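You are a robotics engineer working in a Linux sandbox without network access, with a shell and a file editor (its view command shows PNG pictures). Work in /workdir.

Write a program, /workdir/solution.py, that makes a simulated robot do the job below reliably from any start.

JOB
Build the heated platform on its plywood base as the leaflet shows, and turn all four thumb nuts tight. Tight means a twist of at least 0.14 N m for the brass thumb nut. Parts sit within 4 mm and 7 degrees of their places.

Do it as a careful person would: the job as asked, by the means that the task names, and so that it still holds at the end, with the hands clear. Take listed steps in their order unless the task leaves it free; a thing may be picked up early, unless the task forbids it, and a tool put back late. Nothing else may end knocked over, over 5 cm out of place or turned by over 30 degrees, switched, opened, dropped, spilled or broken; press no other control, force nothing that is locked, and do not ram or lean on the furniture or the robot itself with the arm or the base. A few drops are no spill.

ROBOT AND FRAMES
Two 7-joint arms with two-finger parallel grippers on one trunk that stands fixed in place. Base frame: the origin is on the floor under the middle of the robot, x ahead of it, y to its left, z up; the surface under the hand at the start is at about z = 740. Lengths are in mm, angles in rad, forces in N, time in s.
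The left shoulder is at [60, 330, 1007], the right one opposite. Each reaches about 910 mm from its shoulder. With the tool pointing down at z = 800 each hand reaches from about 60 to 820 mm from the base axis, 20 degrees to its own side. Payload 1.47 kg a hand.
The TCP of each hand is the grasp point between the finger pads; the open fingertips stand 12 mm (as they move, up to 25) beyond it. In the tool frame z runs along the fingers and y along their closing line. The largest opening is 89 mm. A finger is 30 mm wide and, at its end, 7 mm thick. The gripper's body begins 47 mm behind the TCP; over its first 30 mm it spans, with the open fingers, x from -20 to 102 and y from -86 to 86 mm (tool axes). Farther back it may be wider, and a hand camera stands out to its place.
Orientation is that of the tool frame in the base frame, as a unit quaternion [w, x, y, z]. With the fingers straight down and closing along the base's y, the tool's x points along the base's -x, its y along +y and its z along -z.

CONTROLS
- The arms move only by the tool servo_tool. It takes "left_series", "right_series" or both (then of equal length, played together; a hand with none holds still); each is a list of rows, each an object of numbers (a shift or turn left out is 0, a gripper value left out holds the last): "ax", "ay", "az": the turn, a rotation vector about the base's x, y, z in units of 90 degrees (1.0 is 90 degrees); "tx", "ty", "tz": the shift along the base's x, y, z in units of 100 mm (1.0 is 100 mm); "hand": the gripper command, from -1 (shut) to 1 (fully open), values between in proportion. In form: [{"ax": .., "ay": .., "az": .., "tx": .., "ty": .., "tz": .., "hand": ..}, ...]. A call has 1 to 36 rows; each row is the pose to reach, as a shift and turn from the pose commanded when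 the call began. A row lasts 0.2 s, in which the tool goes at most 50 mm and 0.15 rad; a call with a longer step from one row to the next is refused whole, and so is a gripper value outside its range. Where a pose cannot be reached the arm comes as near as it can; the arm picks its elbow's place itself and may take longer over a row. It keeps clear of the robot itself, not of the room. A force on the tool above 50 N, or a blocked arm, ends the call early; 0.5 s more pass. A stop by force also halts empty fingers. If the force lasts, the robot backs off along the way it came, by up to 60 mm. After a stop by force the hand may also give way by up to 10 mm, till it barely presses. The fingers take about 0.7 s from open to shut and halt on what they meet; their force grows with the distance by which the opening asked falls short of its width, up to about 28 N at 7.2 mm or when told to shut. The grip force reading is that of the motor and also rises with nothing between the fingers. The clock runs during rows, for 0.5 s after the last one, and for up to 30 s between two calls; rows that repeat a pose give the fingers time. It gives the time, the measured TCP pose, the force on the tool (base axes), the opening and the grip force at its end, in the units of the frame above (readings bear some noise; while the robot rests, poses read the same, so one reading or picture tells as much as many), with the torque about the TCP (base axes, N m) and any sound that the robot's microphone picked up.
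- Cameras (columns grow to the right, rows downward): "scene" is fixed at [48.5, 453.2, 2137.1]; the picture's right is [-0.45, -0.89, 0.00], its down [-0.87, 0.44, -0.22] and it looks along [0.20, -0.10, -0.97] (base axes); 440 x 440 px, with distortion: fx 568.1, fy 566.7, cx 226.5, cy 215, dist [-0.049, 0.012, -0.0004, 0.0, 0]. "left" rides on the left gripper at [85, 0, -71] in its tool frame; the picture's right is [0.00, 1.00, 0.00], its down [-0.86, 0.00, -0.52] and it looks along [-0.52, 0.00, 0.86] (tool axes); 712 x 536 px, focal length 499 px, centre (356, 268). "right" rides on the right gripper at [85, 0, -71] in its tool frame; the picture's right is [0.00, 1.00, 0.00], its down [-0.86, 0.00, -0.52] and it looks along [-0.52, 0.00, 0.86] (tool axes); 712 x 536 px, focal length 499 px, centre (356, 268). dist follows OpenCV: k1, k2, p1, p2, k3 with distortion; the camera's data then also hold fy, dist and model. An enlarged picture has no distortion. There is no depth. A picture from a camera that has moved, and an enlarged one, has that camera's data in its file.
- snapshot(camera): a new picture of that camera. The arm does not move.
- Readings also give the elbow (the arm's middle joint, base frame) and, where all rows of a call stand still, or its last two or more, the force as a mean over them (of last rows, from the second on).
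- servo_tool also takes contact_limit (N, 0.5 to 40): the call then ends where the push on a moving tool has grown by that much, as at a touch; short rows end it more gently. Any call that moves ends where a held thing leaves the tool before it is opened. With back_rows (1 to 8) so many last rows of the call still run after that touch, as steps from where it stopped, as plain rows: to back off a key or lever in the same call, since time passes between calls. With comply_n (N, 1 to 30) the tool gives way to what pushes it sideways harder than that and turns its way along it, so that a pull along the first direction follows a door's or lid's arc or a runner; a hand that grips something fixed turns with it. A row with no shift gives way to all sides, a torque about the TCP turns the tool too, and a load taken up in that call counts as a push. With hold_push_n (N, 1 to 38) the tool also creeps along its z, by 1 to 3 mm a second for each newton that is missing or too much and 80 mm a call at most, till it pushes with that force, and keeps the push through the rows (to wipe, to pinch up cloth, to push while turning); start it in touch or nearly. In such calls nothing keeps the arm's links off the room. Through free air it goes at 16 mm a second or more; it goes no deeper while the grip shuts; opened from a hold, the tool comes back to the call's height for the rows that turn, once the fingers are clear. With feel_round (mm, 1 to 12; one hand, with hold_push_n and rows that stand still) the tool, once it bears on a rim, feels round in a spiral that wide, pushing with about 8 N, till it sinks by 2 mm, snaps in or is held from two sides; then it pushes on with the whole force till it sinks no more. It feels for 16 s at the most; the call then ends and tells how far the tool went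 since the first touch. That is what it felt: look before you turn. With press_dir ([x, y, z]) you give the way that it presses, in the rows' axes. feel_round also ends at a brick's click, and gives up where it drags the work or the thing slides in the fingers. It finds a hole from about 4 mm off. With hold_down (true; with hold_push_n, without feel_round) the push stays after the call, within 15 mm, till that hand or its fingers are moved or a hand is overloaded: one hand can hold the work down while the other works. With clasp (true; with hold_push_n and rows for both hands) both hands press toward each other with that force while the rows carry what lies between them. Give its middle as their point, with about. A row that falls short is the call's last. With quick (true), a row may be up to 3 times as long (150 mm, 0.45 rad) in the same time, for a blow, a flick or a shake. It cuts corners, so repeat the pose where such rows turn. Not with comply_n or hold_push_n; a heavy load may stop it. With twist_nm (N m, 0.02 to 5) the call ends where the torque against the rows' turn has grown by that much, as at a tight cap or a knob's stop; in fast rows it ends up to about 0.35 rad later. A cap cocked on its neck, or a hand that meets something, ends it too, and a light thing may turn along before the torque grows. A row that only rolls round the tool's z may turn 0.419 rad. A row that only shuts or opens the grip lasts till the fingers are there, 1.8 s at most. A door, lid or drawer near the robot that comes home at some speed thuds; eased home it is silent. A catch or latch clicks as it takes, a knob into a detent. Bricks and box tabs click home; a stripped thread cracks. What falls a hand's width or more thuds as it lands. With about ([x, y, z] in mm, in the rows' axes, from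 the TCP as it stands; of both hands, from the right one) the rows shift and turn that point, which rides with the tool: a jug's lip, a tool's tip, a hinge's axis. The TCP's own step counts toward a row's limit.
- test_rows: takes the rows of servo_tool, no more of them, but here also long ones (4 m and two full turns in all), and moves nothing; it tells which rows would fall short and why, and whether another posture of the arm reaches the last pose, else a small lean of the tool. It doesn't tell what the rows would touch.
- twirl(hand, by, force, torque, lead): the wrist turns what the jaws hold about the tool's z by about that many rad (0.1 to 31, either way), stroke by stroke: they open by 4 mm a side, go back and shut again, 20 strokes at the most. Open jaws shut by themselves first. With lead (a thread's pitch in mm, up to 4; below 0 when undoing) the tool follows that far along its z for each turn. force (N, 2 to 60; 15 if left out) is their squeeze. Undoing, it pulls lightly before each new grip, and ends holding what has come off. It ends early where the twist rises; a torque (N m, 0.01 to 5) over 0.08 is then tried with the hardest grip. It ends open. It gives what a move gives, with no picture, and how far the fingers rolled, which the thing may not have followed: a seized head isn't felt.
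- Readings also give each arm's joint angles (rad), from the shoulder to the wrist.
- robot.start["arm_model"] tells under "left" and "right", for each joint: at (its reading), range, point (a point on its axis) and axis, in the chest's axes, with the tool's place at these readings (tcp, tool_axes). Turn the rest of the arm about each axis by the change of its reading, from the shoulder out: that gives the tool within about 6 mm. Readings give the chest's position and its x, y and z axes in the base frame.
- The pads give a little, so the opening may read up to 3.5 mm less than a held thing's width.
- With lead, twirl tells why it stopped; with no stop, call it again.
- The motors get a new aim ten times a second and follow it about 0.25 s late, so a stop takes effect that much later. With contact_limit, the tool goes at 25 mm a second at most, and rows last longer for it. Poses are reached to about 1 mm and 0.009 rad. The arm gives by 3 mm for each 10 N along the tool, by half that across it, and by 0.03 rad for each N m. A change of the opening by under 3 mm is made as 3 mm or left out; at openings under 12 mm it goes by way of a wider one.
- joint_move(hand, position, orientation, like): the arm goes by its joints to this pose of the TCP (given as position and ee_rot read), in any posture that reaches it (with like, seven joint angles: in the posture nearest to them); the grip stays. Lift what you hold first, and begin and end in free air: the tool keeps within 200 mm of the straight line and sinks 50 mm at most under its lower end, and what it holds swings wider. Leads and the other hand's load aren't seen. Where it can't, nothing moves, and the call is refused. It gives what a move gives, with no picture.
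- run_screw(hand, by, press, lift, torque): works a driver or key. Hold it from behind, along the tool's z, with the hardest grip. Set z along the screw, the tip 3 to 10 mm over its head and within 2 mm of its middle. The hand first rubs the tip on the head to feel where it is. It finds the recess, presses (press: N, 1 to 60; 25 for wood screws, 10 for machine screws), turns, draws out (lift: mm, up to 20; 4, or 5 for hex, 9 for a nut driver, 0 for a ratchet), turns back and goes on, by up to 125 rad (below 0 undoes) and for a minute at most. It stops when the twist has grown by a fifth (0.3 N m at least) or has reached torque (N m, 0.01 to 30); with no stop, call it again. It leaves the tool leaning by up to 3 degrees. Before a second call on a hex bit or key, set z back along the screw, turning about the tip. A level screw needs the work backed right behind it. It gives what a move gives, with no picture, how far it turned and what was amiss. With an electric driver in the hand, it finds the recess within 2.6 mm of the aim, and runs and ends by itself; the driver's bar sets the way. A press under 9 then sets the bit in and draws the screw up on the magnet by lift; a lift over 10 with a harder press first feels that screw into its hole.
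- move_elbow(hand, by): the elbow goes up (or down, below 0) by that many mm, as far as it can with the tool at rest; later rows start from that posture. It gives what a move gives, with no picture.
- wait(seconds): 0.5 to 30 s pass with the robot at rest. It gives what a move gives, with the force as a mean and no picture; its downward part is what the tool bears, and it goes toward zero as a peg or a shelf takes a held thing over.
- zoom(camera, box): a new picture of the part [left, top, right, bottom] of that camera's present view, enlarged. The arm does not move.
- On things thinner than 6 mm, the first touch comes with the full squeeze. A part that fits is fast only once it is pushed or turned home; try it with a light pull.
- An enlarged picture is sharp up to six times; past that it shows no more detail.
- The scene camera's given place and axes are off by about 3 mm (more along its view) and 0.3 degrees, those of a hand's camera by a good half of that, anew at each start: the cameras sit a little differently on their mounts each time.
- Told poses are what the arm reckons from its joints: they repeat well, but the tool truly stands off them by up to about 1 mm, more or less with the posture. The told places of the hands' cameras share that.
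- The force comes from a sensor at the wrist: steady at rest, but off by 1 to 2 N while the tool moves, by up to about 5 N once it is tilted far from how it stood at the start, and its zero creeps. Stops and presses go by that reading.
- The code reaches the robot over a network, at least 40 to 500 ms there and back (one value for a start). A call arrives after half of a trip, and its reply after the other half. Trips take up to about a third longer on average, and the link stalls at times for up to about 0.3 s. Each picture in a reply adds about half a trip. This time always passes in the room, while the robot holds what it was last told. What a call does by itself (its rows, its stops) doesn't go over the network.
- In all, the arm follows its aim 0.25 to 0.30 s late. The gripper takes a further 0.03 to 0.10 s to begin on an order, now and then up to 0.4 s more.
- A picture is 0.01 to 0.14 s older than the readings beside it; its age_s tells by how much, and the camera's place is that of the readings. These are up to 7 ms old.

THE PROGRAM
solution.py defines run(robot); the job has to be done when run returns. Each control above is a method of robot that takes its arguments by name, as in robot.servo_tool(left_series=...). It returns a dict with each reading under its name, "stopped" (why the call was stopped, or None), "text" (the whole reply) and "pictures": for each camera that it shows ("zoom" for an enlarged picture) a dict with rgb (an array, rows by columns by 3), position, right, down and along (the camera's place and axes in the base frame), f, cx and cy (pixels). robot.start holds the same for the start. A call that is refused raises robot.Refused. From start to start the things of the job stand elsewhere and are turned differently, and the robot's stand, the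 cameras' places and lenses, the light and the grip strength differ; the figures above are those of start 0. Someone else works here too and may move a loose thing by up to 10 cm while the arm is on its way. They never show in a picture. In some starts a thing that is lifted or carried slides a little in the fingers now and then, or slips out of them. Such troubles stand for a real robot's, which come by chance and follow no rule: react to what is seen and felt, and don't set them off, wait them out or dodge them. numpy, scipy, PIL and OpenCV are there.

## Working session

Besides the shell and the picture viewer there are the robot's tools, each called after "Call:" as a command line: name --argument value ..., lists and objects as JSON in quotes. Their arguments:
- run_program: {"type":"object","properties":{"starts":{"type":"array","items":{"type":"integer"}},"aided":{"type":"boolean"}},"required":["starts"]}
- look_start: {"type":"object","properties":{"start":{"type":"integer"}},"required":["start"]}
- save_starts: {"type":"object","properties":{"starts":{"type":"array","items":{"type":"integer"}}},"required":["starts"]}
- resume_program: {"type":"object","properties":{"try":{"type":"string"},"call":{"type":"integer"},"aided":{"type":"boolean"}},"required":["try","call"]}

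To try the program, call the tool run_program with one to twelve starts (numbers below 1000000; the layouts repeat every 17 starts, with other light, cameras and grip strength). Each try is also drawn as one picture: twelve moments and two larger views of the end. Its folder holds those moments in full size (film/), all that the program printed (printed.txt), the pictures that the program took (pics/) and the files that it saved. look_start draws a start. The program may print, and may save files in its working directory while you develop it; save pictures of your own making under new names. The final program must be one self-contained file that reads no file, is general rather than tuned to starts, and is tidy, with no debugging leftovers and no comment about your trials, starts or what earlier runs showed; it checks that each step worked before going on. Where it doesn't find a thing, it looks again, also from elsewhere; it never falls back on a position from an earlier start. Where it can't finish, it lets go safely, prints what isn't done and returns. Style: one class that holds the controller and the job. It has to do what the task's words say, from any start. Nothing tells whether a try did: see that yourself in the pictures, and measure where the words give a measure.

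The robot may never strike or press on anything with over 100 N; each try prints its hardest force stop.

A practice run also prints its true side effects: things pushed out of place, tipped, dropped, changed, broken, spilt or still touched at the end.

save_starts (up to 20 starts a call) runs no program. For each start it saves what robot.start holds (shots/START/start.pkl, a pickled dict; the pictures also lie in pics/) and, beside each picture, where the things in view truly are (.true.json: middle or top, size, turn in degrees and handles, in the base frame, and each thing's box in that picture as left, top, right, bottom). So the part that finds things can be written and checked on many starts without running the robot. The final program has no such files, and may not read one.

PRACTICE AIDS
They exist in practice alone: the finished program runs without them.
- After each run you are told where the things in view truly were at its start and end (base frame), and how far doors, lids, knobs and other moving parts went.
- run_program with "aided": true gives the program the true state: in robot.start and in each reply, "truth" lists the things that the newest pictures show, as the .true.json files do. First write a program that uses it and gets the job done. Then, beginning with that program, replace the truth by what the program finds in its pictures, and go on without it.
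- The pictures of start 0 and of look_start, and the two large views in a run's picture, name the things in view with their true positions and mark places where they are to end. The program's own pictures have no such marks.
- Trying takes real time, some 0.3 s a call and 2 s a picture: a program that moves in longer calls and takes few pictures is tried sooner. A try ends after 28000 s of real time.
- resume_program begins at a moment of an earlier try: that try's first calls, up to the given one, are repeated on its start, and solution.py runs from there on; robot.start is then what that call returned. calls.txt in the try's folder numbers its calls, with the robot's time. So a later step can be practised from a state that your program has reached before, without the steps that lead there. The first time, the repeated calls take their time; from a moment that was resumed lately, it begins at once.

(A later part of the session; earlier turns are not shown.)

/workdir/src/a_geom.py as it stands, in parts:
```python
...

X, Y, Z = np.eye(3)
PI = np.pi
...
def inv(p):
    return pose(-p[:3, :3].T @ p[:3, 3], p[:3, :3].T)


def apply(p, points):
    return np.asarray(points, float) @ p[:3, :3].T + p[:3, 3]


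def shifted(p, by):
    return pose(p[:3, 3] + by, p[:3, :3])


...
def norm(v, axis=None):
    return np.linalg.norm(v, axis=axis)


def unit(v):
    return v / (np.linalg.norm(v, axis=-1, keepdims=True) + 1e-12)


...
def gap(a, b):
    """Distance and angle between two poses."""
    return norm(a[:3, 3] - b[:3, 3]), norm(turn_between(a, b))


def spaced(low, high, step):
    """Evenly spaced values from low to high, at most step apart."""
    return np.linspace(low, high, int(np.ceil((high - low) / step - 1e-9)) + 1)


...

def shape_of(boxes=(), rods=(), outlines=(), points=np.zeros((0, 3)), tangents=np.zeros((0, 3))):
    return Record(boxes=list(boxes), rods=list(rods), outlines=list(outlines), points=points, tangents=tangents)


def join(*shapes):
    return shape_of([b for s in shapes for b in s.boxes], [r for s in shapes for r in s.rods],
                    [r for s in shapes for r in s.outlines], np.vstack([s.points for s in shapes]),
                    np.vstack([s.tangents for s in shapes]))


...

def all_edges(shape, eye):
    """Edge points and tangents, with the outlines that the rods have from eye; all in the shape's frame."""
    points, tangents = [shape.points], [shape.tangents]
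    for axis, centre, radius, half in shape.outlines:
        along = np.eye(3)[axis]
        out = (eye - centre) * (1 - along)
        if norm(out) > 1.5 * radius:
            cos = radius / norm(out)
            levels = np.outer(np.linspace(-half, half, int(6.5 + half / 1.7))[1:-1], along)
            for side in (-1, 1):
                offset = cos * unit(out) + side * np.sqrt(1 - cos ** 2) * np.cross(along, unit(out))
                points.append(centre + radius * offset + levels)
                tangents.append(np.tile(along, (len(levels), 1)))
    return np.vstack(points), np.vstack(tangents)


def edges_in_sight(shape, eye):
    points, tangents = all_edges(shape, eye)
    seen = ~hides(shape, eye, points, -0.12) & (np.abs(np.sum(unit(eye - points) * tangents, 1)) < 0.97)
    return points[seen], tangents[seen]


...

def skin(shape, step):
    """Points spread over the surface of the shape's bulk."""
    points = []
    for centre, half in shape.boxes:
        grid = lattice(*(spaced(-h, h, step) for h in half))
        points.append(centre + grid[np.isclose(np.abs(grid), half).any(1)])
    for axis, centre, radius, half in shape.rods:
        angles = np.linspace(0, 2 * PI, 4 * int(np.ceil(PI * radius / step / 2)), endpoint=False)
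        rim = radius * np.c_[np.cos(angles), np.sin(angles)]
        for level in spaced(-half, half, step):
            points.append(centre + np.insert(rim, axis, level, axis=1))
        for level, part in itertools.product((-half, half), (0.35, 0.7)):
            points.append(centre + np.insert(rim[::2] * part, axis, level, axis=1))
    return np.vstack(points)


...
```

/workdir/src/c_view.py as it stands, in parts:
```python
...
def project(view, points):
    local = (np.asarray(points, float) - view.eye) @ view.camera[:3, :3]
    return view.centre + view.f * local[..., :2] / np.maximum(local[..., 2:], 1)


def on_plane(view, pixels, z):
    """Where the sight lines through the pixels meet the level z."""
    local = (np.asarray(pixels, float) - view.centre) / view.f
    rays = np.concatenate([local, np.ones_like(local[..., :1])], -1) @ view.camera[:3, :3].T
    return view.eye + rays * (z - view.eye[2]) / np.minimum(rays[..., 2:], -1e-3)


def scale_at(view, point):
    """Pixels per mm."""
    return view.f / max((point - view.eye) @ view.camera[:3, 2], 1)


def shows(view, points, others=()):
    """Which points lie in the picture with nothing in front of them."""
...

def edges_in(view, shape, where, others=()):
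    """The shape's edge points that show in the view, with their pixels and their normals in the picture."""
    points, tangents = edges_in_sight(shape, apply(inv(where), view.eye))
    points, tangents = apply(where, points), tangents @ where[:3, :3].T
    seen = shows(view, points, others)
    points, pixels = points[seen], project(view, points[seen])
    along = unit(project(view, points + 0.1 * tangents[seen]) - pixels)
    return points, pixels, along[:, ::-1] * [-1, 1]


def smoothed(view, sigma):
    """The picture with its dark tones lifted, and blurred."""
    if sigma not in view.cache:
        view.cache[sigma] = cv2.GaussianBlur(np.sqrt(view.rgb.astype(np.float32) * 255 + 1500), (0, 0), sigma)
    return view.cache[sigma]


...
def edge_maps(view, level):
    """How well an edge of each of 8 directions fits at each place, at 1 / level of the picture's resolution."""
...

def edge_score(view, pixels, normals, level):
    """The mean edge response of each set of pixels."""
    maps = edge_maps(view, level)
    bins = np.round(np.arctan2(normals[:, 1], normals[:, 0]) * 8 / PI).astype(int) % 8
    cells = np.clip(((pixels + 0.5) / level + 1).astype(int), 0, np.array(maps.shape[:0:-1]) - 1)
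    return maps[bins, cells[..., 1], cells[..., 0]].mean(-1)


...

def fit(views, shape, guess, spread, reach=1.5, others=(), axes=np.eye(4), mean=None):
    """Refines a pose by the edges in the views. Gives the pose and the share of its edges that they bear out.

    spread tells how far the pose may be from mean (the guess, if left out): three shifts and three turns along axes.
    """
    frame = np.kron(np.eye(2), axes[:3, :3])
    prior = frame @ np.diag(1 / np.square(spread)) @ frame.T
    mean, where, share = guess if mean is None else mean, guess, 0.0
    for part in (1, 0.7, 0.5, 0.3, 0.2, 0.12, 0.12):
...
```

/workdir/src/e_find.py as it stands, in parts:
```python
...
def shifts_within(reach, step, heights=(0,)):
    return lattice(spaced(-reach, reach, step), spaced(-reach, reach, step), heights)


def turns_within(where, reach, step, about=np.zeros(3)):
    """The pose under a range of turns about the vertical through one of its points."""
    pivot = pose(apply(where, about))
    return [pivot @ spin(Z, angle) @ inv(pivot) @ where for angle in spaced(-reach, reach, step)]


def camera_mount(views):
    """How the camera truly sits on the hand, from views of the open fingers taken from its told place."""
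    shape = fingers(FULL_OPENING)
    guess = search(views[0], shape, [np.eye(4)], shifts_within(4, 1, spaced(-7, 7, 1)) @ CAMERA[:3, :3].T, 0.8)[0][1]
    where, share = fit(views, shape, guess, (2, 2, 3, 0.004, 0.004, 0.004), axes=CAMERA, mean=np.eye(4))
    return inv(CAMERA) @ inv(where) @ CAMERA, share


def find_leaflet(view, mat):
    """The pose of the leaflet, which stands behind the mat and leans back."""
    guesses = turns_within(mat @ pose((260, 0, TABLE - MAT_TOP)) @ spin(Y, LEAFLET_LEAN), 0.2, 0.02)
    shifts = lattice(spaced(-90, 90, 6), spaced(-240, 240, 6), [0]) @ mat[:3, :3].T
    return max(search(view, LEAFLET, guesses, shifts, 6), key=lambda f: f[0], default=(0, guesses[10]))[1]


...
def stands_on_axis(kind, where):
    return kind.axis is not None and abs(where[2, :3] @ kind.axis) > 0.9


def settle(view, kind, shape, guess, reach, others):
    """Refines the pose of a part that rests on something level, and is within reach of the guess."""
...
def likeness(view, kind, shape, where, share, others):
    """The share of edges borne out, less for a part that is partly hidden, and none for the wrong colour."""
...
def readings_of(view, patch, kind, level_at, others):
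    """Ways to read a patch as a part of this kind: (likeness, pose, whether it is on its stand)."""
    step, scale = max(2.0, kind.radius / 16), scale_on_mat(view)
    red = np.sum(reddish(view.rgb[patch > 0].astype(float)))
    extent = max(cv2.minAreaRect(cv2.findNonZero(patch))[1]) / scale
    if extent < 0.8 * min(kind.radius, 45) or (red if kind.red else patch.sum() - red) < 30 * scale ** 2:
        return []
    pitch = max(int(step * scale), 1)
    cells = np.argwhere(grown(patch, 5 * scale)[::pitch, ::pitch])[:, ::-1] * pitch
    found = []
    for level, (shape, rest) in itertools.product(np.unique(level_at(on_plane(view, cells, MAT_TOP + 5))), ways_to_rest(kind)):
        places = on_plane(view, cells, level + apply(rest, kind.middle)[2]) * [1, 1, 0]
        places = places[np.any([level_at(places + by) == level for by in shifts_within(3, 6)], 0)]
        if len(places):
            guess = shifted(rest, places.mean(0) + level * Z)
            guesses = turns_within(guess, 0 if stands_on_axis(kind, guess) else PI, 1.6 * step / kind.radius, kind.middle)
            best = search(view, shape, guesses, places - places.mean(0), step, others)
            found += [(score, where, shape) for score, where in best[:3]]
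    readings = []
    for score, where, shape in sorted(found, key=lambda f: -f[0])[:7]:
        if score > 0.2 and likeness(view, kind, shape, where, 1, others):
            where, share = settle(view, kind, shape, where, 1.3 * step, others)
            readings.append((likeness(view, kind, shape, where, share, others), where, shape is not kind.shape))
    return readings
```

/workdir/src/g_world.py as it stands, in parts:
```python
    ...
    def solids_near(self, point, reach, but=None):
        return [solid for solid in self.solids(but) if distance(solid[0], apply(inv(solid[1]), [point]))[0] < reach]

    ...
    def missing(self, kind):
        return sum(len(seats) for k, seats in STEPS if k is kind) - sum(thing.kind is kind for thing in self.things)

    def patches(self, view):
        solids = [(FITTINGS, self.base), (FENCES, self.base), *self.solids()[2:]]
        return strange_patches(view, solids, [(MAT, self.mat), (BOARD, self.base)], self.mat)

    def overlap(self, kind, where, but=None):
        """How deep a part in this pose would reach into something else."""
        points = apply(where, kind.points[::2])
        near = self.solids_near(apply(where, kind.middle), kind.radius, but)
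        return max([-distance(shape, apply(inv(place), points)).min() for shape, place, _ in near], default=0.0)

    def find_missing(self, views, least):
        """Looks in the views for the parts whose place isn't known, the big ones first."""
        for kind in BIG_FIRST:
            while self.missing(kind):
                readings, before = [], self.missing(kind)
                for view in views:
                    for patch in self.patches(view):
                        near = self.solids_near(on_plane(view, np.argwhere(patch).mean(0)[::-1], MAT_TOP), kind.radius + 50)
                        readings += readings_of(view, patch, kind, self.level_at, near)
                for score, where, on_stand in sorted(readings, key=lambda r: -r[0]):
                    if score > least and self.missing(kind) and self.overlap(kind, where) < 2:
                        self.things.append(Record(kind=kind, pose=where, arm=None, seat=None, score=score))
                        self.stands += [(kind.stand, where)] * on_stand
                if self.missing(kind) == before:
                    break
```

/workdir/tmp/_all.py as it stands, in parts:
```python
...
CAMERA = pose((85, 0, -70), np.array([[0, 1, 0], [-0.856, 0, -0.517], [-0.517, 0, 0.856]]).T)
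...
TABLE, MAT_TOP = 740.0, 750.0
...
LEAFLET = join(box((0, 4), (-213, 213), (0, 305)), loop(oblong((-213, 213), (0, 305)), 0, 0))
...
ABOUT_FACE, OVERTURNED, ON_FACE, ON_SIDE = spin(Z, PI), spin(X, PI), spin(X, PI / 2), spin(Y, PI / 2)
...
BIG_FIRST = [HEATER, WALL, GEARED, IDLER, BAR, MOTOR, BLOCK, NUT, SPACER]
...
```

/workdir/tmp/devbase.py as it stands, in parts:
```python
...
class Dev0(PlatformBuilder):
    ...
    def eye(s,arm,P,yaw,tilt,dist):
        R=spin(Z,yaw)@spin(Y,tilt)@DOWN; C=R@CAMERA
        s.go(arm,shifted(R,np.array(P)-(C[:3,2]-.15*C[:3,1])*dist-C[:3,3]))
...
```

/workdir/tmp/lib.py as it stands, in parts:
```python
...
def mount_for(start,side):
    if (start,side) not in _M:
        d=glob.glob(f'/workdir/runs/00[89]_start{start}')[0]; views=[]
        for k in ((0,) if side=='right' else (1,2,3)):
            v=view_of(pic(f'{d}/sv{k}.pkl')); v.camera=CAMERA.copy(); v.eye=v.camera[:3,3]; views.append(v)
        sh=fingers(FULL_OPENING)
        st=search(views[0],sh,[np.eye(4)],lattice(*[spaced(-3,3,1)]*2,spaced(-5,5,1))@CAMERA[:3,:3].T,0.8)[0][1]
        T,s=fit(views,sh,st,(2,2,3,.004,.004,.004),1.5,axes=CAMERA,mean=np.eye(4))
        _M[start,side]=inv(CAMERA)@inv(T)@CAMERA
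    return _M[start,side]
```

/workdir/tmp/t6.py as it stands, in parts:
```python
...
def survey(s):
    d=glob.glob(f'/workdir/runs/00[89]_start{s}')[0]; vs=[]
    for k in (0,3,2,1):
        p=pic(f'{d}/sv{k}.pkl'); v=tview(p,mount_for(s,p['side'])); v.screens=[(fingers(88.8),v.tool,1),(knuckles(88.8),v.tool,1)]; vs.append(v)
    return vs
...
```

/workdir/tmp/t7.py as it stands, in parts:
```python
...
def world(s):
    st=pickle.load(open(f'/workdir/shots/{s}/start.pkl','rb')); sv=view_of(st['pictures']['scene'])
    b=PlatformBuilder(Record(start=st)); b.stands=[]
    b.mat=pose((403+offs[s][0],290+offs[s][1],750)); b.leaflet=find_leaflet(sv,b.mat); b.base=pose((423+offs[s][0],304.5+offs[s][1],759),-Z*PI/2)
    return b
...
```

```bash
cd /workdir/tmp; cat o1.txt o2.txt; ls -la things*; cat > prof.py <<'E'
import cProfile,pstats,sys,signal
from t7 import *
b=world(1); vs=survey(1)
def h(*a): raise KeyboardInterrupt
signal.signal(signal.SIGALRM,h); signal.alarm(60)
p=cProfile.Profile()
try: p.runcall(b.find_missing,vs,.45)
except KeyboardInterrupt: pass
print([(t.kind.name,round(t.score,2)) for t in b.things])
pstats.Stats(p).sort_stats('cumtime').print_stats(16)
E
OMP_NUM_THREADS=1 python3 prof.py | cut -c1-170 | grep -v '^$'
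```

```text
-rw-r--r-- 1 agent agent 3422 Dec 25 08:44 things1.pkl
-rw-r--r-- 1 agent agent 3422 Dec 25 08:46 things11.pkl
-rw-r--r-- 1 agent agent 3257 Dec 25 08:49 things12.pkl
-rw-r--r-- 1 agent agent 3422 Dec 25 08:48 things14.pkl
-rw-r--r-- 1 agent agent 3422 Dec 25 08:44 things5.pkl
-rw-r--r-- 1 agent agent 3257 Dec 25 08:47 things7.pkl
[('heater', np.float64(0.98)), ('wall', np.float64(0.95)), ('wall', np.float64(0.88))]
         4525649 function calls (4525648 primitive calls) in 60.000 seconds
   Ordered by: cumulative time
   List reduced from 264 to 16 due to restriction <16>
   ncalls  tottime  percall  cumtime  percall filename:lineno(function)
      113    0.162    0.001  118.070    1.045 /workdir/tmp/_all.py:715(readings_of)
      153    2.181    0.014   47.021    0.307 /workdir/tmp/_all.py:483(search)
     5513    0.578    0.000   39.401    0.007 /workdir/tmp/_all.py:423(edges_in)
    33465   14.390    0.000   33.877    0.001 /workdir/tmp/_all.py:165(hides)
     6001    1.159    0.000   30.432    0.005 /workdir/tmp/_all.py:407(shows)
   405421   17.971    0.000   17.971    0.000 {method 'reduce' of 'numpy.ufunc' objects}
       92    0.004    0.000   16.808    0.183 /workdir/tmp/_all.py:694(settle)
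     5757    0.566    0.000   10.071    0.002 /workdir/tmp/_all.py:159(edges_in_sight)
       92    0.291    0.003    7.020    0.076 /workdir/tmp/_all.py:496(fit)
    40970    0.099    0.000    6.867    0.000 {method 'max' of 'numpy.ndarray' objects}
    33230    0.073    0.000    6.406    0.000 {method 'min' of 'numpy.ndarray' objects}
    34945    6.289    0.000    6.327    0.000 /workdir/tmp/_all.py:390(project)
     4868    1.808    0.000    4.738    0.001 /workdir/tmp/_all.py:475(edge_score)
```

```bash
cd /workdir && python3 - <<'E'
s=open('src/a_geom.py').read()
a=s.index('def shape_of'); b=s.index('def join')
s=s[:a]+'''def shape_of(boxes=(), rods=(), outlines=(), points=np.zeros((0, 3)), tangents=np.zeros((0, 3))):
    return Record(boxes=list(boxes), rods=list(rods), outlines=list(outlines), points=points, tangents=tangents, cells=None)


'''+s[b:]
a=s.index('def edges_in_sight'); b=s.index('def skin')
s=s[:a]+'''def edges_in_sight(shape, eye, most=9999):
    points, tangents = (values[::1 + len(values) // most] for values in all_edges(shape, eye))
    seen = ~hides(shape, eye, points, -0.12) & (np.abs(np.sum(unit(eye - points) * tangents, 1)) < 0.97)
    return points[seen], tangents[seen]


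def cells_of(shape):
    """Centres and half sizes (3 x n x 1) of the boxes and then of the rods, and which axes of each rod are round."""
    if shape.cells is None:
        rounds = np.array([1 - np.eye(3)[axis] for axis, *_ in shape.rods]).reshape(-1, 3)
        cells = shape.boxes + [(centre, np.where(r, radius, half)) for r, (_, centre, radius, half) in zip(rounds, shape.rods)]
        centres, halves = (np.array(values).T[..., None] for values in zip(*cells))
        low, high = (centres - halves).min(1), (centres + halves).max(1)
        shape.cells = centres, halves, rounds.T[..., None], (low + high) / 2, (high - low) / 2
    return shape.cells


def hides(shape, eye, points, grow):
    """Which sight lines from the points to eye pass through the shape's bulk, grown by so much."""
    def passage(offset, half, way):
        middle, reach = offset / way, (half + grow) / np.abs(way)
        return np.maximum((middle - reach).max(0), 0), np.minimum((middle + reach).min(0), 1)
    centres, halves, rounds, centre, half = cells_of(shape)
    points = np.ascontiguousarray(points.T)
    rays = eye[:, None] - points + 1e-9
    hidden = np.less(*passage(centre - points, half, rays))
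    if hidden.any():
        offsets, rays, rods = centres - points[:, None, hidden], rays[:, None, hidden], slice(len(shape.boxes), None)
        enter, leave = passage(offsets, halves, rays)
        if shape.rods:
            a, b = np.sum(rounds * rays ** 2, 0), np.sum(rounds * rays * offsets[:, rods], 0)
            c = np.sum(rounds * (offsets[:, rods] ** 2 - (halves[:, rods] + grow) ** 2 / 2), 0)
            root = np.sqrt(np.maximum(b ** 2 - a * c, 0))
            enter[rods], leave[rods] = np.maximum(enter[rods], (b - root) / a), np.minimum(leave[rods], (b + root) / a)
        hidden[hidden] = (enter < leave).any(0)
    return hidden


def distance(shape, points):
    """Signed distance of the points from the shape's bulk."""
    centres, halves, rounds, _, _ = cells_of(shape)
    offsets, rods = np.abs(np.ascontiguousarray(points.T)[:, None] - centres), slice(len(shape.boxes), None)
    excess = offsets - halves
    radial = np.sqrt(np.sum(rounds * offsets[:, rods] ** 2, 0)) - halves[:, rods]
    excess[:, rods] = np.where(rounds, np.where(radial > 0, radial * 0.7071, radial), excess[:, rods])
    return (np.sqrt(np.sum(np.maximum(excess, 0) ** 2, 0)) + np.minimum(excess.max(0), 0)).min(0)


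'''+s[b:]
open('src/a_geom.py','w').write(s)
s=open('src/c_view.py').read()
a=s.index('def edges_in('); b=s.index('def smoothed')
s=s[:a]+'''def edges_in(view, shape, where, others=(), most=9999):
    """The shape's edge points that show in the view, with their pixels and their normals in the picture.

    With others None, only the shape itself counts as being in the way.
    """
    points, tangents = edges_in_sight(shape, apply(inv(where), view.eye), most)
    points, tangents = apply(where, points), tangents @ where[:3, :3].T
    seen = slice(None) if others is None else shows(view, points, others)
    points, pixels = points[seen], project(view, points[seen])
    along = unit(project(view, points + 0.1 * tangents[seen]) - pixels)
    return points, pixels, along[:, ::-1] * [-1, 1]


'''+s[b:]
a=s.index('def edge_score'); b=s.index('def fit(')
s=s[:a]+'''def edge_scores(view, points, normals, shifts, level):
    """The mean edge response at the points, under each of the shifts."""
    maps = edge_maps(view, level)
    bins = (np.round(np.arctan2(normals[:, 1], normals[:, 0]) * 8 / PI) % 8).astype(np.int32)
    local, moves = ((v @ view.camera[:3, :3]).T.astype(np.float32) for v in (points - view.eye, shifts))
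    zoom = view.f / level / np.maximum(local[2] + moves[2, :, None], 1)
    column, row = (np.clip((local[k] + moves[k, :, None]) * zoom + float((view.centre[k] + 0.5) / level + 1), 0,
                           maps.shape[2 - k] - 1).astype(np.int32) for k in (0, 1))
    return maps.take((bins * maps.shape[1] + row) * maps.shape[2] + column).mean(-1)


def search(view, shape, guesses, shifts, step, others=None):
    """Tries each guessed pose under each shift. Gives each guess's best score and pose, the best first."""
    level = int(np.clip(round(step * scale_at(view, guesses[0][:3, 3])), 1, 16))
    found = []
    for guess in guesses:
        points, _, normals = edges_in(view, shape, guess, others, 200 if others is None else 500)
        if len(points) >= 12:
            scores = edge_scores(view, points, normals, shifts, level)
            found.append((scores.max(), shifted(guess, shifts[scores.argmax()])))
    return sorted(found, key=lambda f: -f[0])


'''+s[b:]
open('src/c_view.py','w').write(s)
s=open('src/e_find.py').read()
s=s.replace('''            guesses = turns_within(guess, 0 if stands_on_axis(kind, guess) else PI, 1.6 * step / kind.radius, kind.middle)
            best = search(view, shape, guesses, places - places.mean(0), step, others)
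''','''            alike = any(gap(ABOUT_FACE @ rest, rest @ twin)[1] < 0.1 for twin in kind.twins)
            reach = 0 if stands_on_axis(kind, guess) else PI / 2 if alike else PI
            guesses = turns_within(guess, reach, 1.6 * step / kind.radius, kind.middle)
            best = search(view, shape, guesses, places - places.mean(0), step)
''')
s=s.replace("shifts_within(4, 1, spaced(-7, 7, 1)) @ CAMERA[:3, :3].T, 0.8)","shifts_within(4, 1, spaced(-7, 7, 1)) @ CAMERA[:3, :3].T, 0.8, ())")
s=s.replace("search(view, LEAFLET, guesses, shifts, 6)","search(view, LEAFLET, guesses, shifts, 6, ())")
s=s.replace('''    readings = []
    for score, where, shape in sorted(found, key=lambda f: -f[0])[:7]:
        if score > 0.2 and likeness(view, kind, shape, where, 1, others):
            where, share = settle(view, kind, shape, where, 1.3 * step, others)
            readings.append((likeness(view, kind, shape, where, share, others), where, shape is not kind.shape))
    return readings
''','''    found.sort(key=lambda f: -f[0])
    return [Record(score=score, view=view, shape=shape, pose=where, reach=1.3 * step, others=others)
            for score, where, shape in found[:6] if score > 0.8 * found[0][0]]
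''').replace('''Ways to read a patch as a part of this kind: (likeness, pose, whether it is on its stand).''','Rough ways to read a patch as a part of this kind.')
open('src/e_find.py','w').write(s)
s=open('src/g_world.py').read()
a=s.index('    def find_missing')
s=s[:a]+'''    def find_missing(self, views, least):
        """Looks in the views for the parts whose place isn't known, the big ones first."""
        for kind in BIG_FIRST:
            while self.missing(kind) and self.find_some(kind, views, least):
                pass

    def find_some(self, kind, views, least):
        rough, fine, before = [], [], self.missing(kind)
        for view in views:
            for patch in self.patches(view):
                place = on_plane(view, np.argwhere(patch).mean(0)[::-1], MAT_TOP)
                rough += readings_of(view, patch, kind, self.level_at, self.solids_near(place, kind.radius + 50))
        tried = []
        for r in sorted(rough, key=lambda r: -r.score):
            place = apply(r.pose, kind.middle)
            sure = [where for score, where, _ in fine if score > 0.8]
            if (sum(norm(place - other) < 12 for other in tried) < 6 and len(tried) < 6 + 6 * before
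                    and len(sure) < before and all(norm(place - apply(where, kind.middle)) > 12 for where in sure)
                    and likeness(r.view, kind, r.shape, r.pose, 1, r.others)):
                tried.append(place)
                where, share = settle(r.view, kind, r.shape, r.pose, r.reach, r.others)
                fine.append((likeness(r.view, kind, r.shape, where, share, r.others), where, r.shape is not kind.shape))
        for score, where, on_stand in sorted(fine, key=lambda f: -f[0]):
            if score > least and self.missing(kind) and self.overlap(kind, where) < 2:
                self.things.append(Record(kind=kind, pose=where, arm=None, seat=None, score=score))
                self.stands += [(kind.stand, where)] * on_stand
        return self.missing(kind) < before
'''
open('src/g_world.py','w').write(s)
E
sed -i 's/distance(solid\[0\], apply(inv(solid\[1\]), \[point\]))/distance(solid[0], apply(inv(solid[1]), [point]))/' src/g_world.py
cd tmp; sed -i 's/,0.8)\[0\]\[1\]/,0.8,())[0][1]/' lib.py;  OMP_NUM_THREADS=1 python3 prof.py | cut -c1-170 | grep -v '^$'
```

```text
[('heater', np.float64(0.98)), ('wall', np.float64(0.95)), ('wall', np.float64(0.84)), ('geared roller', np.float64(0.85)), ('idler roller', np.float64(0.87)), ('clamp ba
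         5473700 function calls in 27.854 seconds
   Ordered by: cumulative time
   List reduced from 274 to 16 due to restriction <16>
   ncalls  tottime  percall  cumtime  percall filename:lineno(function)
        1    0.001    0.001   27.855   27.855 /workdir/tmp/_all.py:854(find_missing)
        9    0.016    0.002   27.854    3.095 /workdir/tmp/_all.py:860(find_some)
      272    0.096    0.000   18.410    0.068 /workdir/tmp/_all.py:502(search)
      301    0.389    0.001   16.339    0.054 /workdir/tmp/_all.py:733(readings_of)
     7970    0.277    0.000   10.525    0.001 /workdir/tmp/_all.py:436(edges_in)
     8079    0.390    0.000    8.520    0.001 /workdir/tmp/_all.py:159(edges_in_sight)
     7599    1.523    0.000    8.325    0.001 /workdir/tmp/_all.py:491(edge_scores)
       53    0.001    0.000    6.128    0.116 /workdir/tmp/_all.py:712(settle)
     8079    0.725    0.000    4.871    0.001 /workdir/tmp/_all.py:143(all_edges)
       36    0.001    0.000    4.077    0.113 /workdir/tmp/_all.py:844(patches)
       36    0.481    0.013    4.075    0.113 /workdir/tmp/_all.py:674(strange_patches)
    13743    1.054    0.000    3.449    0.000 /workdir/tmp/_all.py:176(hides)
     7599    1.498    0.000    3.409    0.000 /workdir/tmp/_all.py:476(edge_maps)
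   192579    2.989    0.000    2.989    0.000 {method 'reduce' of 'numpy.ufunc' objects}
      967    0.029    0.000    1.953    0.002 {built-in method builtins.sum}
```

```bash
cd /workdir && python3 - <<'E'
s=open('src/a_geom.py').read()
a=s.index('def all_edges'); b=s.index('def edges_in_sight')
s=s[:a]+'''def all_edges(shape, eye):
    """Edge points and tangents, with the outlines that the rods have from eye; all in the shape's frame."""
    points, tangents = [shape.points], [shape.tangents]
    for axis, centre, radius, half in shape.outlines:
        along, u, v = AXES[axis], AXES[axis - 2], AXES[axis - 1]
        a, b = (eye - centre) @ u, (eye - centre) @ v
        if np.hypot(a, b) > 1.5 * radius:
            count = int(4.5 + half / 1.7)
            levels = np.outer(np.arange(1, count + 1) * 2 * half / (count + 1) - half, along)
            for side in (-1, 1):
                angle = np.arctan2(b, a) + side * np.arccos(radius / np.hypot(a, b))
                points.append(centre + radius * (np.cos(angle) * u + np.sin(angle) * v) + levels)
                tangents.append(along + 0 * levels)
    return np.concatenate(points), np.concatenate(tangents)


'''+s[b:]
s=s.replace("X, Y, Z = np.eye(3)","X, Y, Z = AXES = np.eye(3)")
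open('src/a_geom.py','w').write(s)
E
cd tmp && export OMP_NUM_THREADS=1 OPENBLAS_NUM_THREADS=1; python3 -c "import lib"; (timeout 400 python3 -u t7.py 1 7 12 16 0 2 3 6 8 > o1.txt 2>&1 & sleep 1; timeout 400 python3 -u t7.py 5 11 14 4 9 10 13 15 > o2.txt 2>&1; wait); cat o1.txt o2.txt
```

```text
1 time 33 missing [] hea0.98 wal0.95 wal0.84 rol0.85 rol0.87 bar0.88 bar0.62 mot0.89 blo0.96 blo0.92 blo0.86 blo0.80 nut0.97 nut0.96 nut0.96 nut0.83 spa1.00 spa1.00 spa0.98 spa0.97
   off clamp bar [385.0, 164.0, 755.0] 0 [226.     0.88]
7 time 34 missing ['bearing block'] hea0.94 wal0.87 wal0.82 rol0.49 rol0.75 bar0.57 bar0.56 mot0.82 blo0.92 blo0.89 nut0.97 nut0.95 nut0.94 nut0.88 spa1.00 spa0.97 spa0.97 spa0.96
   off clamp bar [385.0, 452.0, 755.0] 0 [343.03   0.56]
   off idler roller [508.0, 555.0, 769.0] 0 [12.77  0.75]
   off clamp bar [422.0, 335.0, 755.0] 0 [346.45   0.56]
   off geared roller [514.0, 225.0, 769.0] 0 [411.19   0.49]
   off bearing block [539.0, 585.0, 761.0] 0 [44.47  0.89]
   off bearing block [535.0, 620.0, 761.0] 0 [52.75  0.89]
12 time 21 missing ['clamp bar', 'motor'] hea0.98 wal0.89 wal0.88 rol0.81 rol0.84 blo0.96 blo0.92 blo0.89 blo0.86 nut0.96 nut0.96 nut0.83 nut0.72 spa1.00 spa0.98 spa0.97 spa0.94
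   off clamp bar [270.0, 440.0, 755.0] 0 [99  0]
   off clamp bar [285.0, 214.0, 755.0] 0 [99  0]
   off roller motor [360.0, -108.0, 764.0] 13 [99  0]
16 time 24 missing ['clamp bar', 'motor'] hea0.99 wal0.91 wal0.82 rol0.68 rol0.84 bar0.52 blo0.97 blo0.93 blo0.90 blo0.88 nut0.96 nut0.89 nut0.73 nut0.68 spa0.98 spa0.98 spa0.94 spa0.94
   off clamp bar [377.0, 457.0, 755.0] 0 [431.12   0.52]
   off clamp bar [385.0, 264.0, 755.0] 0 [238.15   0.52]
   off geared roller [513.0, 175.0, 769.0] 0 [6.99 0.68]
   off roller motor [392.0, 16.0, 765.0] 0 [99  0]
0 time 24 missing [] hea0.98 wal0.92 wal0.85 rol0.80 rol0.75 bar0.68 bar0.54 mot0.90 blo1.00 blo0.98 blo0.93 blo0.82 nut0.96 nut0.94 nut0.91 nut0.90 spa0.98 spa0.97 spa0.95 spa0.93
   off clamp bar [304.0, 407.0, 755.0] 0 [437.42   0.54]
   off idler roller [408.0, 455.0, 769.0] 0 [12.47  0.75]
   off clamp bar [285.0, 214.0, 755.0] 0 [302.45   0.54]
2 time 24 missing ['motor'] hea0.96 wal0.94 wal0.90 rol0.85 rol0.74 bar0.56 bar0.55 blo0.93 blo0.90 blo0.87 blo0.81 nut1.00 nut0.95 nut0.86 nut0.72 spa0.99 spa0.98 spa0.98 spa0.96
   off clamp bar [273.0, 243.0, 755.0] 0 [339.31   0.55]
   off idler roller [408.0, 355.0, 769.0] 0 [12.38  0.74]
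   off clamp bar [285.0, 114.0, 755.0] 0 [221.67   0.55]
   off roller motor [428.0, -101.0, 765.0] 0 [99  0]
3 time 20 missing ['spacer'] hea0.95 wal0.90 wal0.87 rol0.83 rol0.81 bar0.52 bar0.51 mot0.94 blo0.96 blo0.95 blo0.90 blo0.87 nut1.00 nut0.95 nut0.95 nut0.87 spa0.97 spa0.95 spa0.87
   off clamp bar [399.0, 500.0, 755.0] 0 [367.67   0.52]
   off clamp bar [385.0, 314.0, 755.0] 0 [361.17   0.51]
   off nylon spacer [505.0, 777.0, 761.0] 0 [80.58  0.95]
6 time 27 missing ['spacer'] hea0.99 wal0.95 wal0.88 rol0.65 rol0.76 bar0.57 bar0.56 mot0.82 blo0.99 blo0.95 blo0.93 blo0.86 nut1.00 nut0.95 nut0.94 nut0.90 spa1.00 spa1.00 spa0.98
   off clamp bar [385.0, 252.0, 755.0] 0 [383.17   0.57]
   off idler roller [508.0, 355.0, 769.0] 0 [12.45  0.76]
   off clamp bar [387.0, 102.0, 755.0] 0 [335.67   0.56]
   off geared roller [514.0, 25.0, 769.0] 0 [7.04 0.65]
   off nylon spacer [402.0, 578.0, 761.0] 0 [43.22  1.  ]
8 time 25 missing [] hea0.97 wal0.89 wal0.83 rol0.52 rol0.70 bar0.63 bar0.62 mot0.88 blo0.97 blo0.91 blo0.88 blo0.78 nut0.99 nut0.97 nut0.95 nut0.81 spa1.00 spa1.00 spa0.97 spa0.96
   off clamp bar [402.0, 304.0, 755.0] 0 [13.13  0.63]
   off idler roller [508.0, 355.0, 769.0] 0 [11.19  0.7 ]
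   off clamp bar [381.0, 94.0, 755.0] 0 [223.81   0.63]
   off geared roller [513.0, 25.0, 769.0] 0 [17.71  0.52]
5 time 33 missing [] hea0.99 wal0.92 wal0.89 rol0.82 rol0.75 bar0.69 bar0.69 mot0.86 blo0.97 blo0.91 blo0.90 blo0.84 nut1.00 nut0.96 nut0.90 nut0.77 spa0.98 spa0.98 spa0.97 spa0.96
   off clamp bar [463.0, 306.0, 755.0] 0 [132.     0.69]
   off idler roller [558.0, 455.0, 769.0] 0 [12.19  0.75]
   off roller motor [625.0, 4.0, 765.0] 0 [3.83 0.86]
11 time 28 missing [] hea0.99 wal0.93 wal0.91 rol0.68 rol0.65 bar0.51 bar0.50 mot0.82 blo0.96 blo0.95 blo0.87 blo0.87 nut1.00 nut0.95 nut0.93 nut0.85 spa1.00 spa0.99 spa0.96 spa0.95
   off clamp bar [645.0, 493.0, 755.0] 0 [201.35   0.5 ]
   off idler roller [608.0, 505.0, 769.0] 0 [11.1   0.65]
   off clamp bar [485.0, 264.0, 755.0] 0 [333.35   0.51]
   off geared roller [613.0, 175.0, 769.0] 0 [6.94 0.68]
14 time 24 missing ['spacer'] hea0.97 wal0.90 wal0.89 rol0.68 rol0.49 bar0.67 bar0.67 mot0.72 blo0.97 blo0.96 blo0.95 blo0.94 nut1.00 nut0.95 nut0.94 nut0.91 spa0.99 spa0.98 spa0.96
   off clamp bar [432.0, 437.0, 755.0] 0 [61.25  0.67]
   off idler roller [558.0, 505.0, 769.0] 0 [21.19  0.49]
   off clamp bar [418.0, 205.0, 755.0] 0 [289.75   0.67]
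   off geared roller [564.0, 175.0, 769.0] 0 [7.32 0.68]
   off nylon spacer [476.0, 540.0, 761.0] 0 [77.02  0.96]
4 time 19 missing [] hea0.92 wal0.88 wal0.82 rol0.82 rol0.80 bar0.86 bar0.69 mot0.87 blo0.95 blo0.94 blo0.90 blo0.83 nut0.95 nut0.95 nut0.91 nut0.91 spa1.00 spa0.98 spa0.95 spa0.82
   off idler roller [458.0, 455.0, 769.0] 0 [12.37  0.8 ]
9 time 24 missing ['thumb nut', 'spacer'] hea0.98 wal0.92 wal0.86 rol0.82 rol0.48 bar0.63 bar0.63 mot0.91 blo0.99 blo0.99 blo0.96 blo0.94 nut0.97 nut0.96 nut0.84 spa1.00 spa0.99 spa0.92
   off clamp bar [372.0, 472.0, 755.0] 0 [499.74   0.63]
   off idler roller [508.0, 505.0, 769.0] 0 [11.3   0.48]
   off clamp bar [385.0, 337.0, 755.0] 0 [403.59   0.63]
   off nylon spacer [526.0, 727.0, 761.0] 0 [121.41   0.99]
10 time 26 missing [] hea0.97 wal0.91 wal0.85 rol0.62 rol0.82 bar0.88 bar0.62 mot0.78 blo1.00 blo0.88 blo0.86 blo0.84 nut1.00 nut1.00 nut0.97 nut0.96 spa0.99 spa0.96 spa0.95 spa0.95
   off clamp bar [373.0, 447.0, 755.0] 0 [226.38   0.88]
   off geared roller [513.0, 175.0, 769.0] 0 [7.05 0.62]
13 time 20 missing ['clamp bar'] hea0.97 wal0.89 wal0.85 rol0.81 rol0.73 mot0.93 blo0.92 blo0.92 blo0.89 blo0.85 nut0.99 nut0.96 nut0.93 nut0.93 spa0.98 spa0.98 spa0.97 spa0.97
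   off clamp bar [507.0, 359.0, 755.0] 0 [99  0]
   off idler roller [608.0, 405.0, 769.0] 0 [12.65  0.73]
   off clamp bar [475.0, 129.0, 755.0] 0 [99  0]
15 time 26 missing [] hea0.91 wal0.87 wal0.80 rol0.78 rol0.77 bar0.76 bar0.75 mot0.94 blo0.97 blo0.93 blo0.92 blo0.89 nut0.91 nut0.89 nut0.89 nut0.85 spa0.98 spa0.97 spa0.96 spa0.92
   off clamp bar [367.0, 385.0, 755.0] 0 [291.11   0.75]
   off idler roller [458.0, 405.0, 769.0] 0 [12.63  0.77]
```

```bash
cd /workdir && ls -la . src tmp && cat mk && wc -l src/*.py
```

```text
.:
total 72
drwxr-xr-x  9 agent agent  4096 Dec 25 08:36 .
drwxr-xr-x 22 root  root   4096 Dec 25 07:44 ..
drwxr-xr-x  2 agent agent  4096 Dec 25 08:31 __pycache__
-rwxr-xr-x  1 agent agent   200 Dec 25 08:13 mk
drwxr-xr-x  2 agent agent  4096 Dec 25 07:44 pics
drwxr-xr-x 26 agent agent  4096 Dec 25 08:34 runs
drwxr-xr-x 19 agent agent  4096 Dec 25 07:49 shots
-rw-r--r--  1 agent agent 26133 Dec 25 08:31 solution.py
drwxr-xr-x  2 agent agent  4096 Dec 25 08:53 src
drwxr-xr-x  3 agent agent  4096 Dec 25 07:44 start0
drwxr-xr-x  2 agent agent  4096 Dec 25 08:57 tmp

src:
total 64
drwxr-xr-x 2 agent agent 4096 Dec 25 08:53 .
drwxr-xr-x 9 agent agent 4096 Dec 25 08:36 ..
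-rw-r--r-- 1 agent agent 9457 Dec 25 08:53 a_geom.py
-rw-r--r-- 1 agent agent 1800 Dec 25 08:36 b_hand.py
-rw-r--r-- 1 agent agent 7617 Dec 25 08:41 b_parts.py
-rw-r--r-- 1 agent agent 8659 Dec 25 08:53 c_view.py
-rw-r--r-- 1 agent agent 3226 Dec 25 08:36 d_kin.py
-rw-r--r-- 1 agent agent 7823 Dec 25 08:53 e_find.py
-rw-r--r-- 1 agent agent 2738 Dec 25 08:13 f_arm.py
-rw-r--r-- 1 agent agent 3730 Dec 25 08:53 g_world.py

tmp:
total 34372
drwxr-xr-x 2 agent agent    4096 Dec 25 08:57 .
drwxr-xr-x 9 agent agent    4096 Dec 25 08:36 ..
-rw-r--r-- 1 agent agent   45050 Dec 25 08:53 _all.py
-rw-r--r-- 1 agent agent 4061282 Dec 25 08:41 a.png
-rw-r--r-- 1 agent agent 8903802 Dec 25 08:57 a1.png
-rw-r--r-- 1 agent agent 8218809 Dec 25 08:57 a5.png
-rw-r--r-- 1 agent agent 3757241 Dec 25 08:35 b.png
-rw-r--r-- 1 agent agent    4176 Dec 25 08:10 base.pkl
-rw-r--r-- 1 agent agent    1774 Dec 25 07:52 base.py
-rw-r--r-- 1 agent agent    1741 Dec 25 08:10 cal.py
-rw-r--r-- 1 agent agent    1969 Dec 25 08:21 cal2.py
-rw-r--r-- 1 agent agent    1306 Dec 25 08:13 devbase.py
-rw-r--r-- 1 agent agent    2265 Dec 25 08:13 e1.py
-rw-r--r-- 1 agent agent    1178 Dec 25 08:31 e2.py
-rw-r--r-- 1 agent agent    3000 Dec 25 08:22 fing.py
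-rw-r--r-- 1 agent agent    5283 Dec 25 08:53 lib.py
-rw-r--r-- 1 agent agent 2583562 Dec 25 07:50 m0.png
-rw-r--r-- 1 agent agent 2506553 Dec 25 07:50 m1.png
-rw-r--r-- 1 agent agent     518 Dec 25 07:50 mont.py
-rw-r--r-- 1 agent agent     457 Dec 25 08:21 mount12.pkl
-rw-r--r-- 1 agent agent    3493 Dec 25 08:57 o1.txt
-rw-r--r-- 1 agent agent    2811 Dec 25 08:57 o2.txt
-rw-r--r-- 1 agent agent    4366 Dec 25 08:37 pm.py
-rw-r--r-- 1 agent agent    1416 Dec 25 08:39 pm2.py
-rw-r--r-- 1 agent agent     363 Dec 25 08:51 prof.py
-rw-r--r-- 1 agent agent  276867 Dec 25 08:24 s0.png
-rw-r--r-- 1 agent agent  279832 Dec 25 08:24 s1.png
-rw-r--r-- 1 agent agent  314485 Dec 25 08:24 s10.png
-rw-r--r-- 1 agent agent  283418 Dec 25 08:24 s11.png
-rw-r--r-- 1 agent agent  297908 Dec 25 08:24 s12.png
-rw-r--r-- 1 agent agent  305794 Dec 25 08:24 s13.png
-rw-r--r-- 1 agent agent  315515 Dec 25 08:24 s14.png
-rw-r--r-- 1 agent agent  281244 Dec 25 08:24 s15.png
-rw-r--r-- 1 agent agent  322840 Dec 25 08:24 s16.png
-rw-r--r-- 1 agent agent  266325 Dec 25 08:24 s2.png
-rw-r--r-- 1 agent agent  270992 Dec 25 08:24 s3.png
-rw-r--r-- 1 agent agent  283931 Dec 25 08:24 s4.png
-rw-r--r-- 1 agent agent  283237 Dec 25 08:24 s5.png
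-rw-r--r-- 1 agent agent  271324 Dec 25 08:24 s6.png
-rw-r--r-- 1 agent agent  269046 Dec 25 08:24 s7.png
-rw-r--r-- 1 agent agent  272040 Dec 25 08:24 s8.png
-rw-r--r-- 1 agent agent  288864 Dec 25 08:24 s9.png
-rw-r--r-- 1 agent agent     878 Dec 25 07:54 show.py
-rw-r--r-- 1 agent agent    1823 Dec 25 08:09 t.py
-rw-r--r-- 1 agent agent     770 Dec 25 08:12 t2.py
-rw-r--r-- 1 agent agent     444 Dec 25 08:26 t3.py
-rw-r--r-- 1 agent agent    1306 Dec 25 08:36 t4.py
-rw-r--r-- 1 agent agent     411 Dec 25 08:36 t5.py
-rw-r--r-- 1 agent agent    1289 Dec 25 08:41 t6.py
-rw-r--r-- 1 agent agent    1445 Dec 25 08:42 t7.py
-rw-r--r-- 1 agent agent    3422 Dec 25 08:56 things0.pkl
-rw-r--r-- 1 agent agent    3422 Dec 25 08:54 things1.pkl
-rw-r--r-- 1 agent agent    3422 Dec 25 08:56 things10.pkl
-rw-r--r-- 1 agent agent    3422 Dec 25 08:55 things11.pkl
-rw-r--r-- 1 agent agent    2927 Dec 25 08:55 things12.pkl
-rw-r--r-- 1 agent agent    3092 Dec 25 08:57 things13.pkl
-rw-r--r-- 1 agent agent    3257 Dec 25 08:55 things14.pkl
-rw-r--r-- 1 agent agent    3422 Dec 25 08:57 things15.pkl
-rw-r--r-- 1 agent agent    3092 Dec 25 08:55 things16.pkl
-rw-r--r-- 1 agent agent    3257 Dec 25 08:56 things2.pkl
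-rw-r--r-- 1 agent agent    3257 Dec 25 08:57 things3.pkl
-rw-r--r-- 1 agent agent    3422 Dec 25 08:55 things4.pkl
-rw-r--r-- 1 agent agent    3422 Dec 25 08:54 things5.pkl
-rw-r--r-- 1 agent agent    3257 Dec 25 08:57 things6.pkl
-rw-r--r-- 1 agent agent    3092 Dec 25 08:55 things7.pkl
-rw-r--r-- 1 agent agent    3422 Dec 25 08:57 things8.pkl
-rw-r--r-- 1 agent agent    3092 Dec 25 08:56 things9.pkl
#!/bin/bash
cd /workdir; cat src/[a-y]_*.py > solution.py
if [ -n "$1" ]; then cat tmp/devbase.py "$1" >> solution.py; else cat src/z_*.py >> solution.py; fi
python3 -m py_compile solution.py && date
  227 src/a_geom.py
   39 src/b_hand.py
  120 src/b_parts.py
  158 src/c_view.py
   65 src/d_kin.py
  146 src/e_find.py
   63 src/f_arm.py
   62 src/g_world.py
  880 total
```

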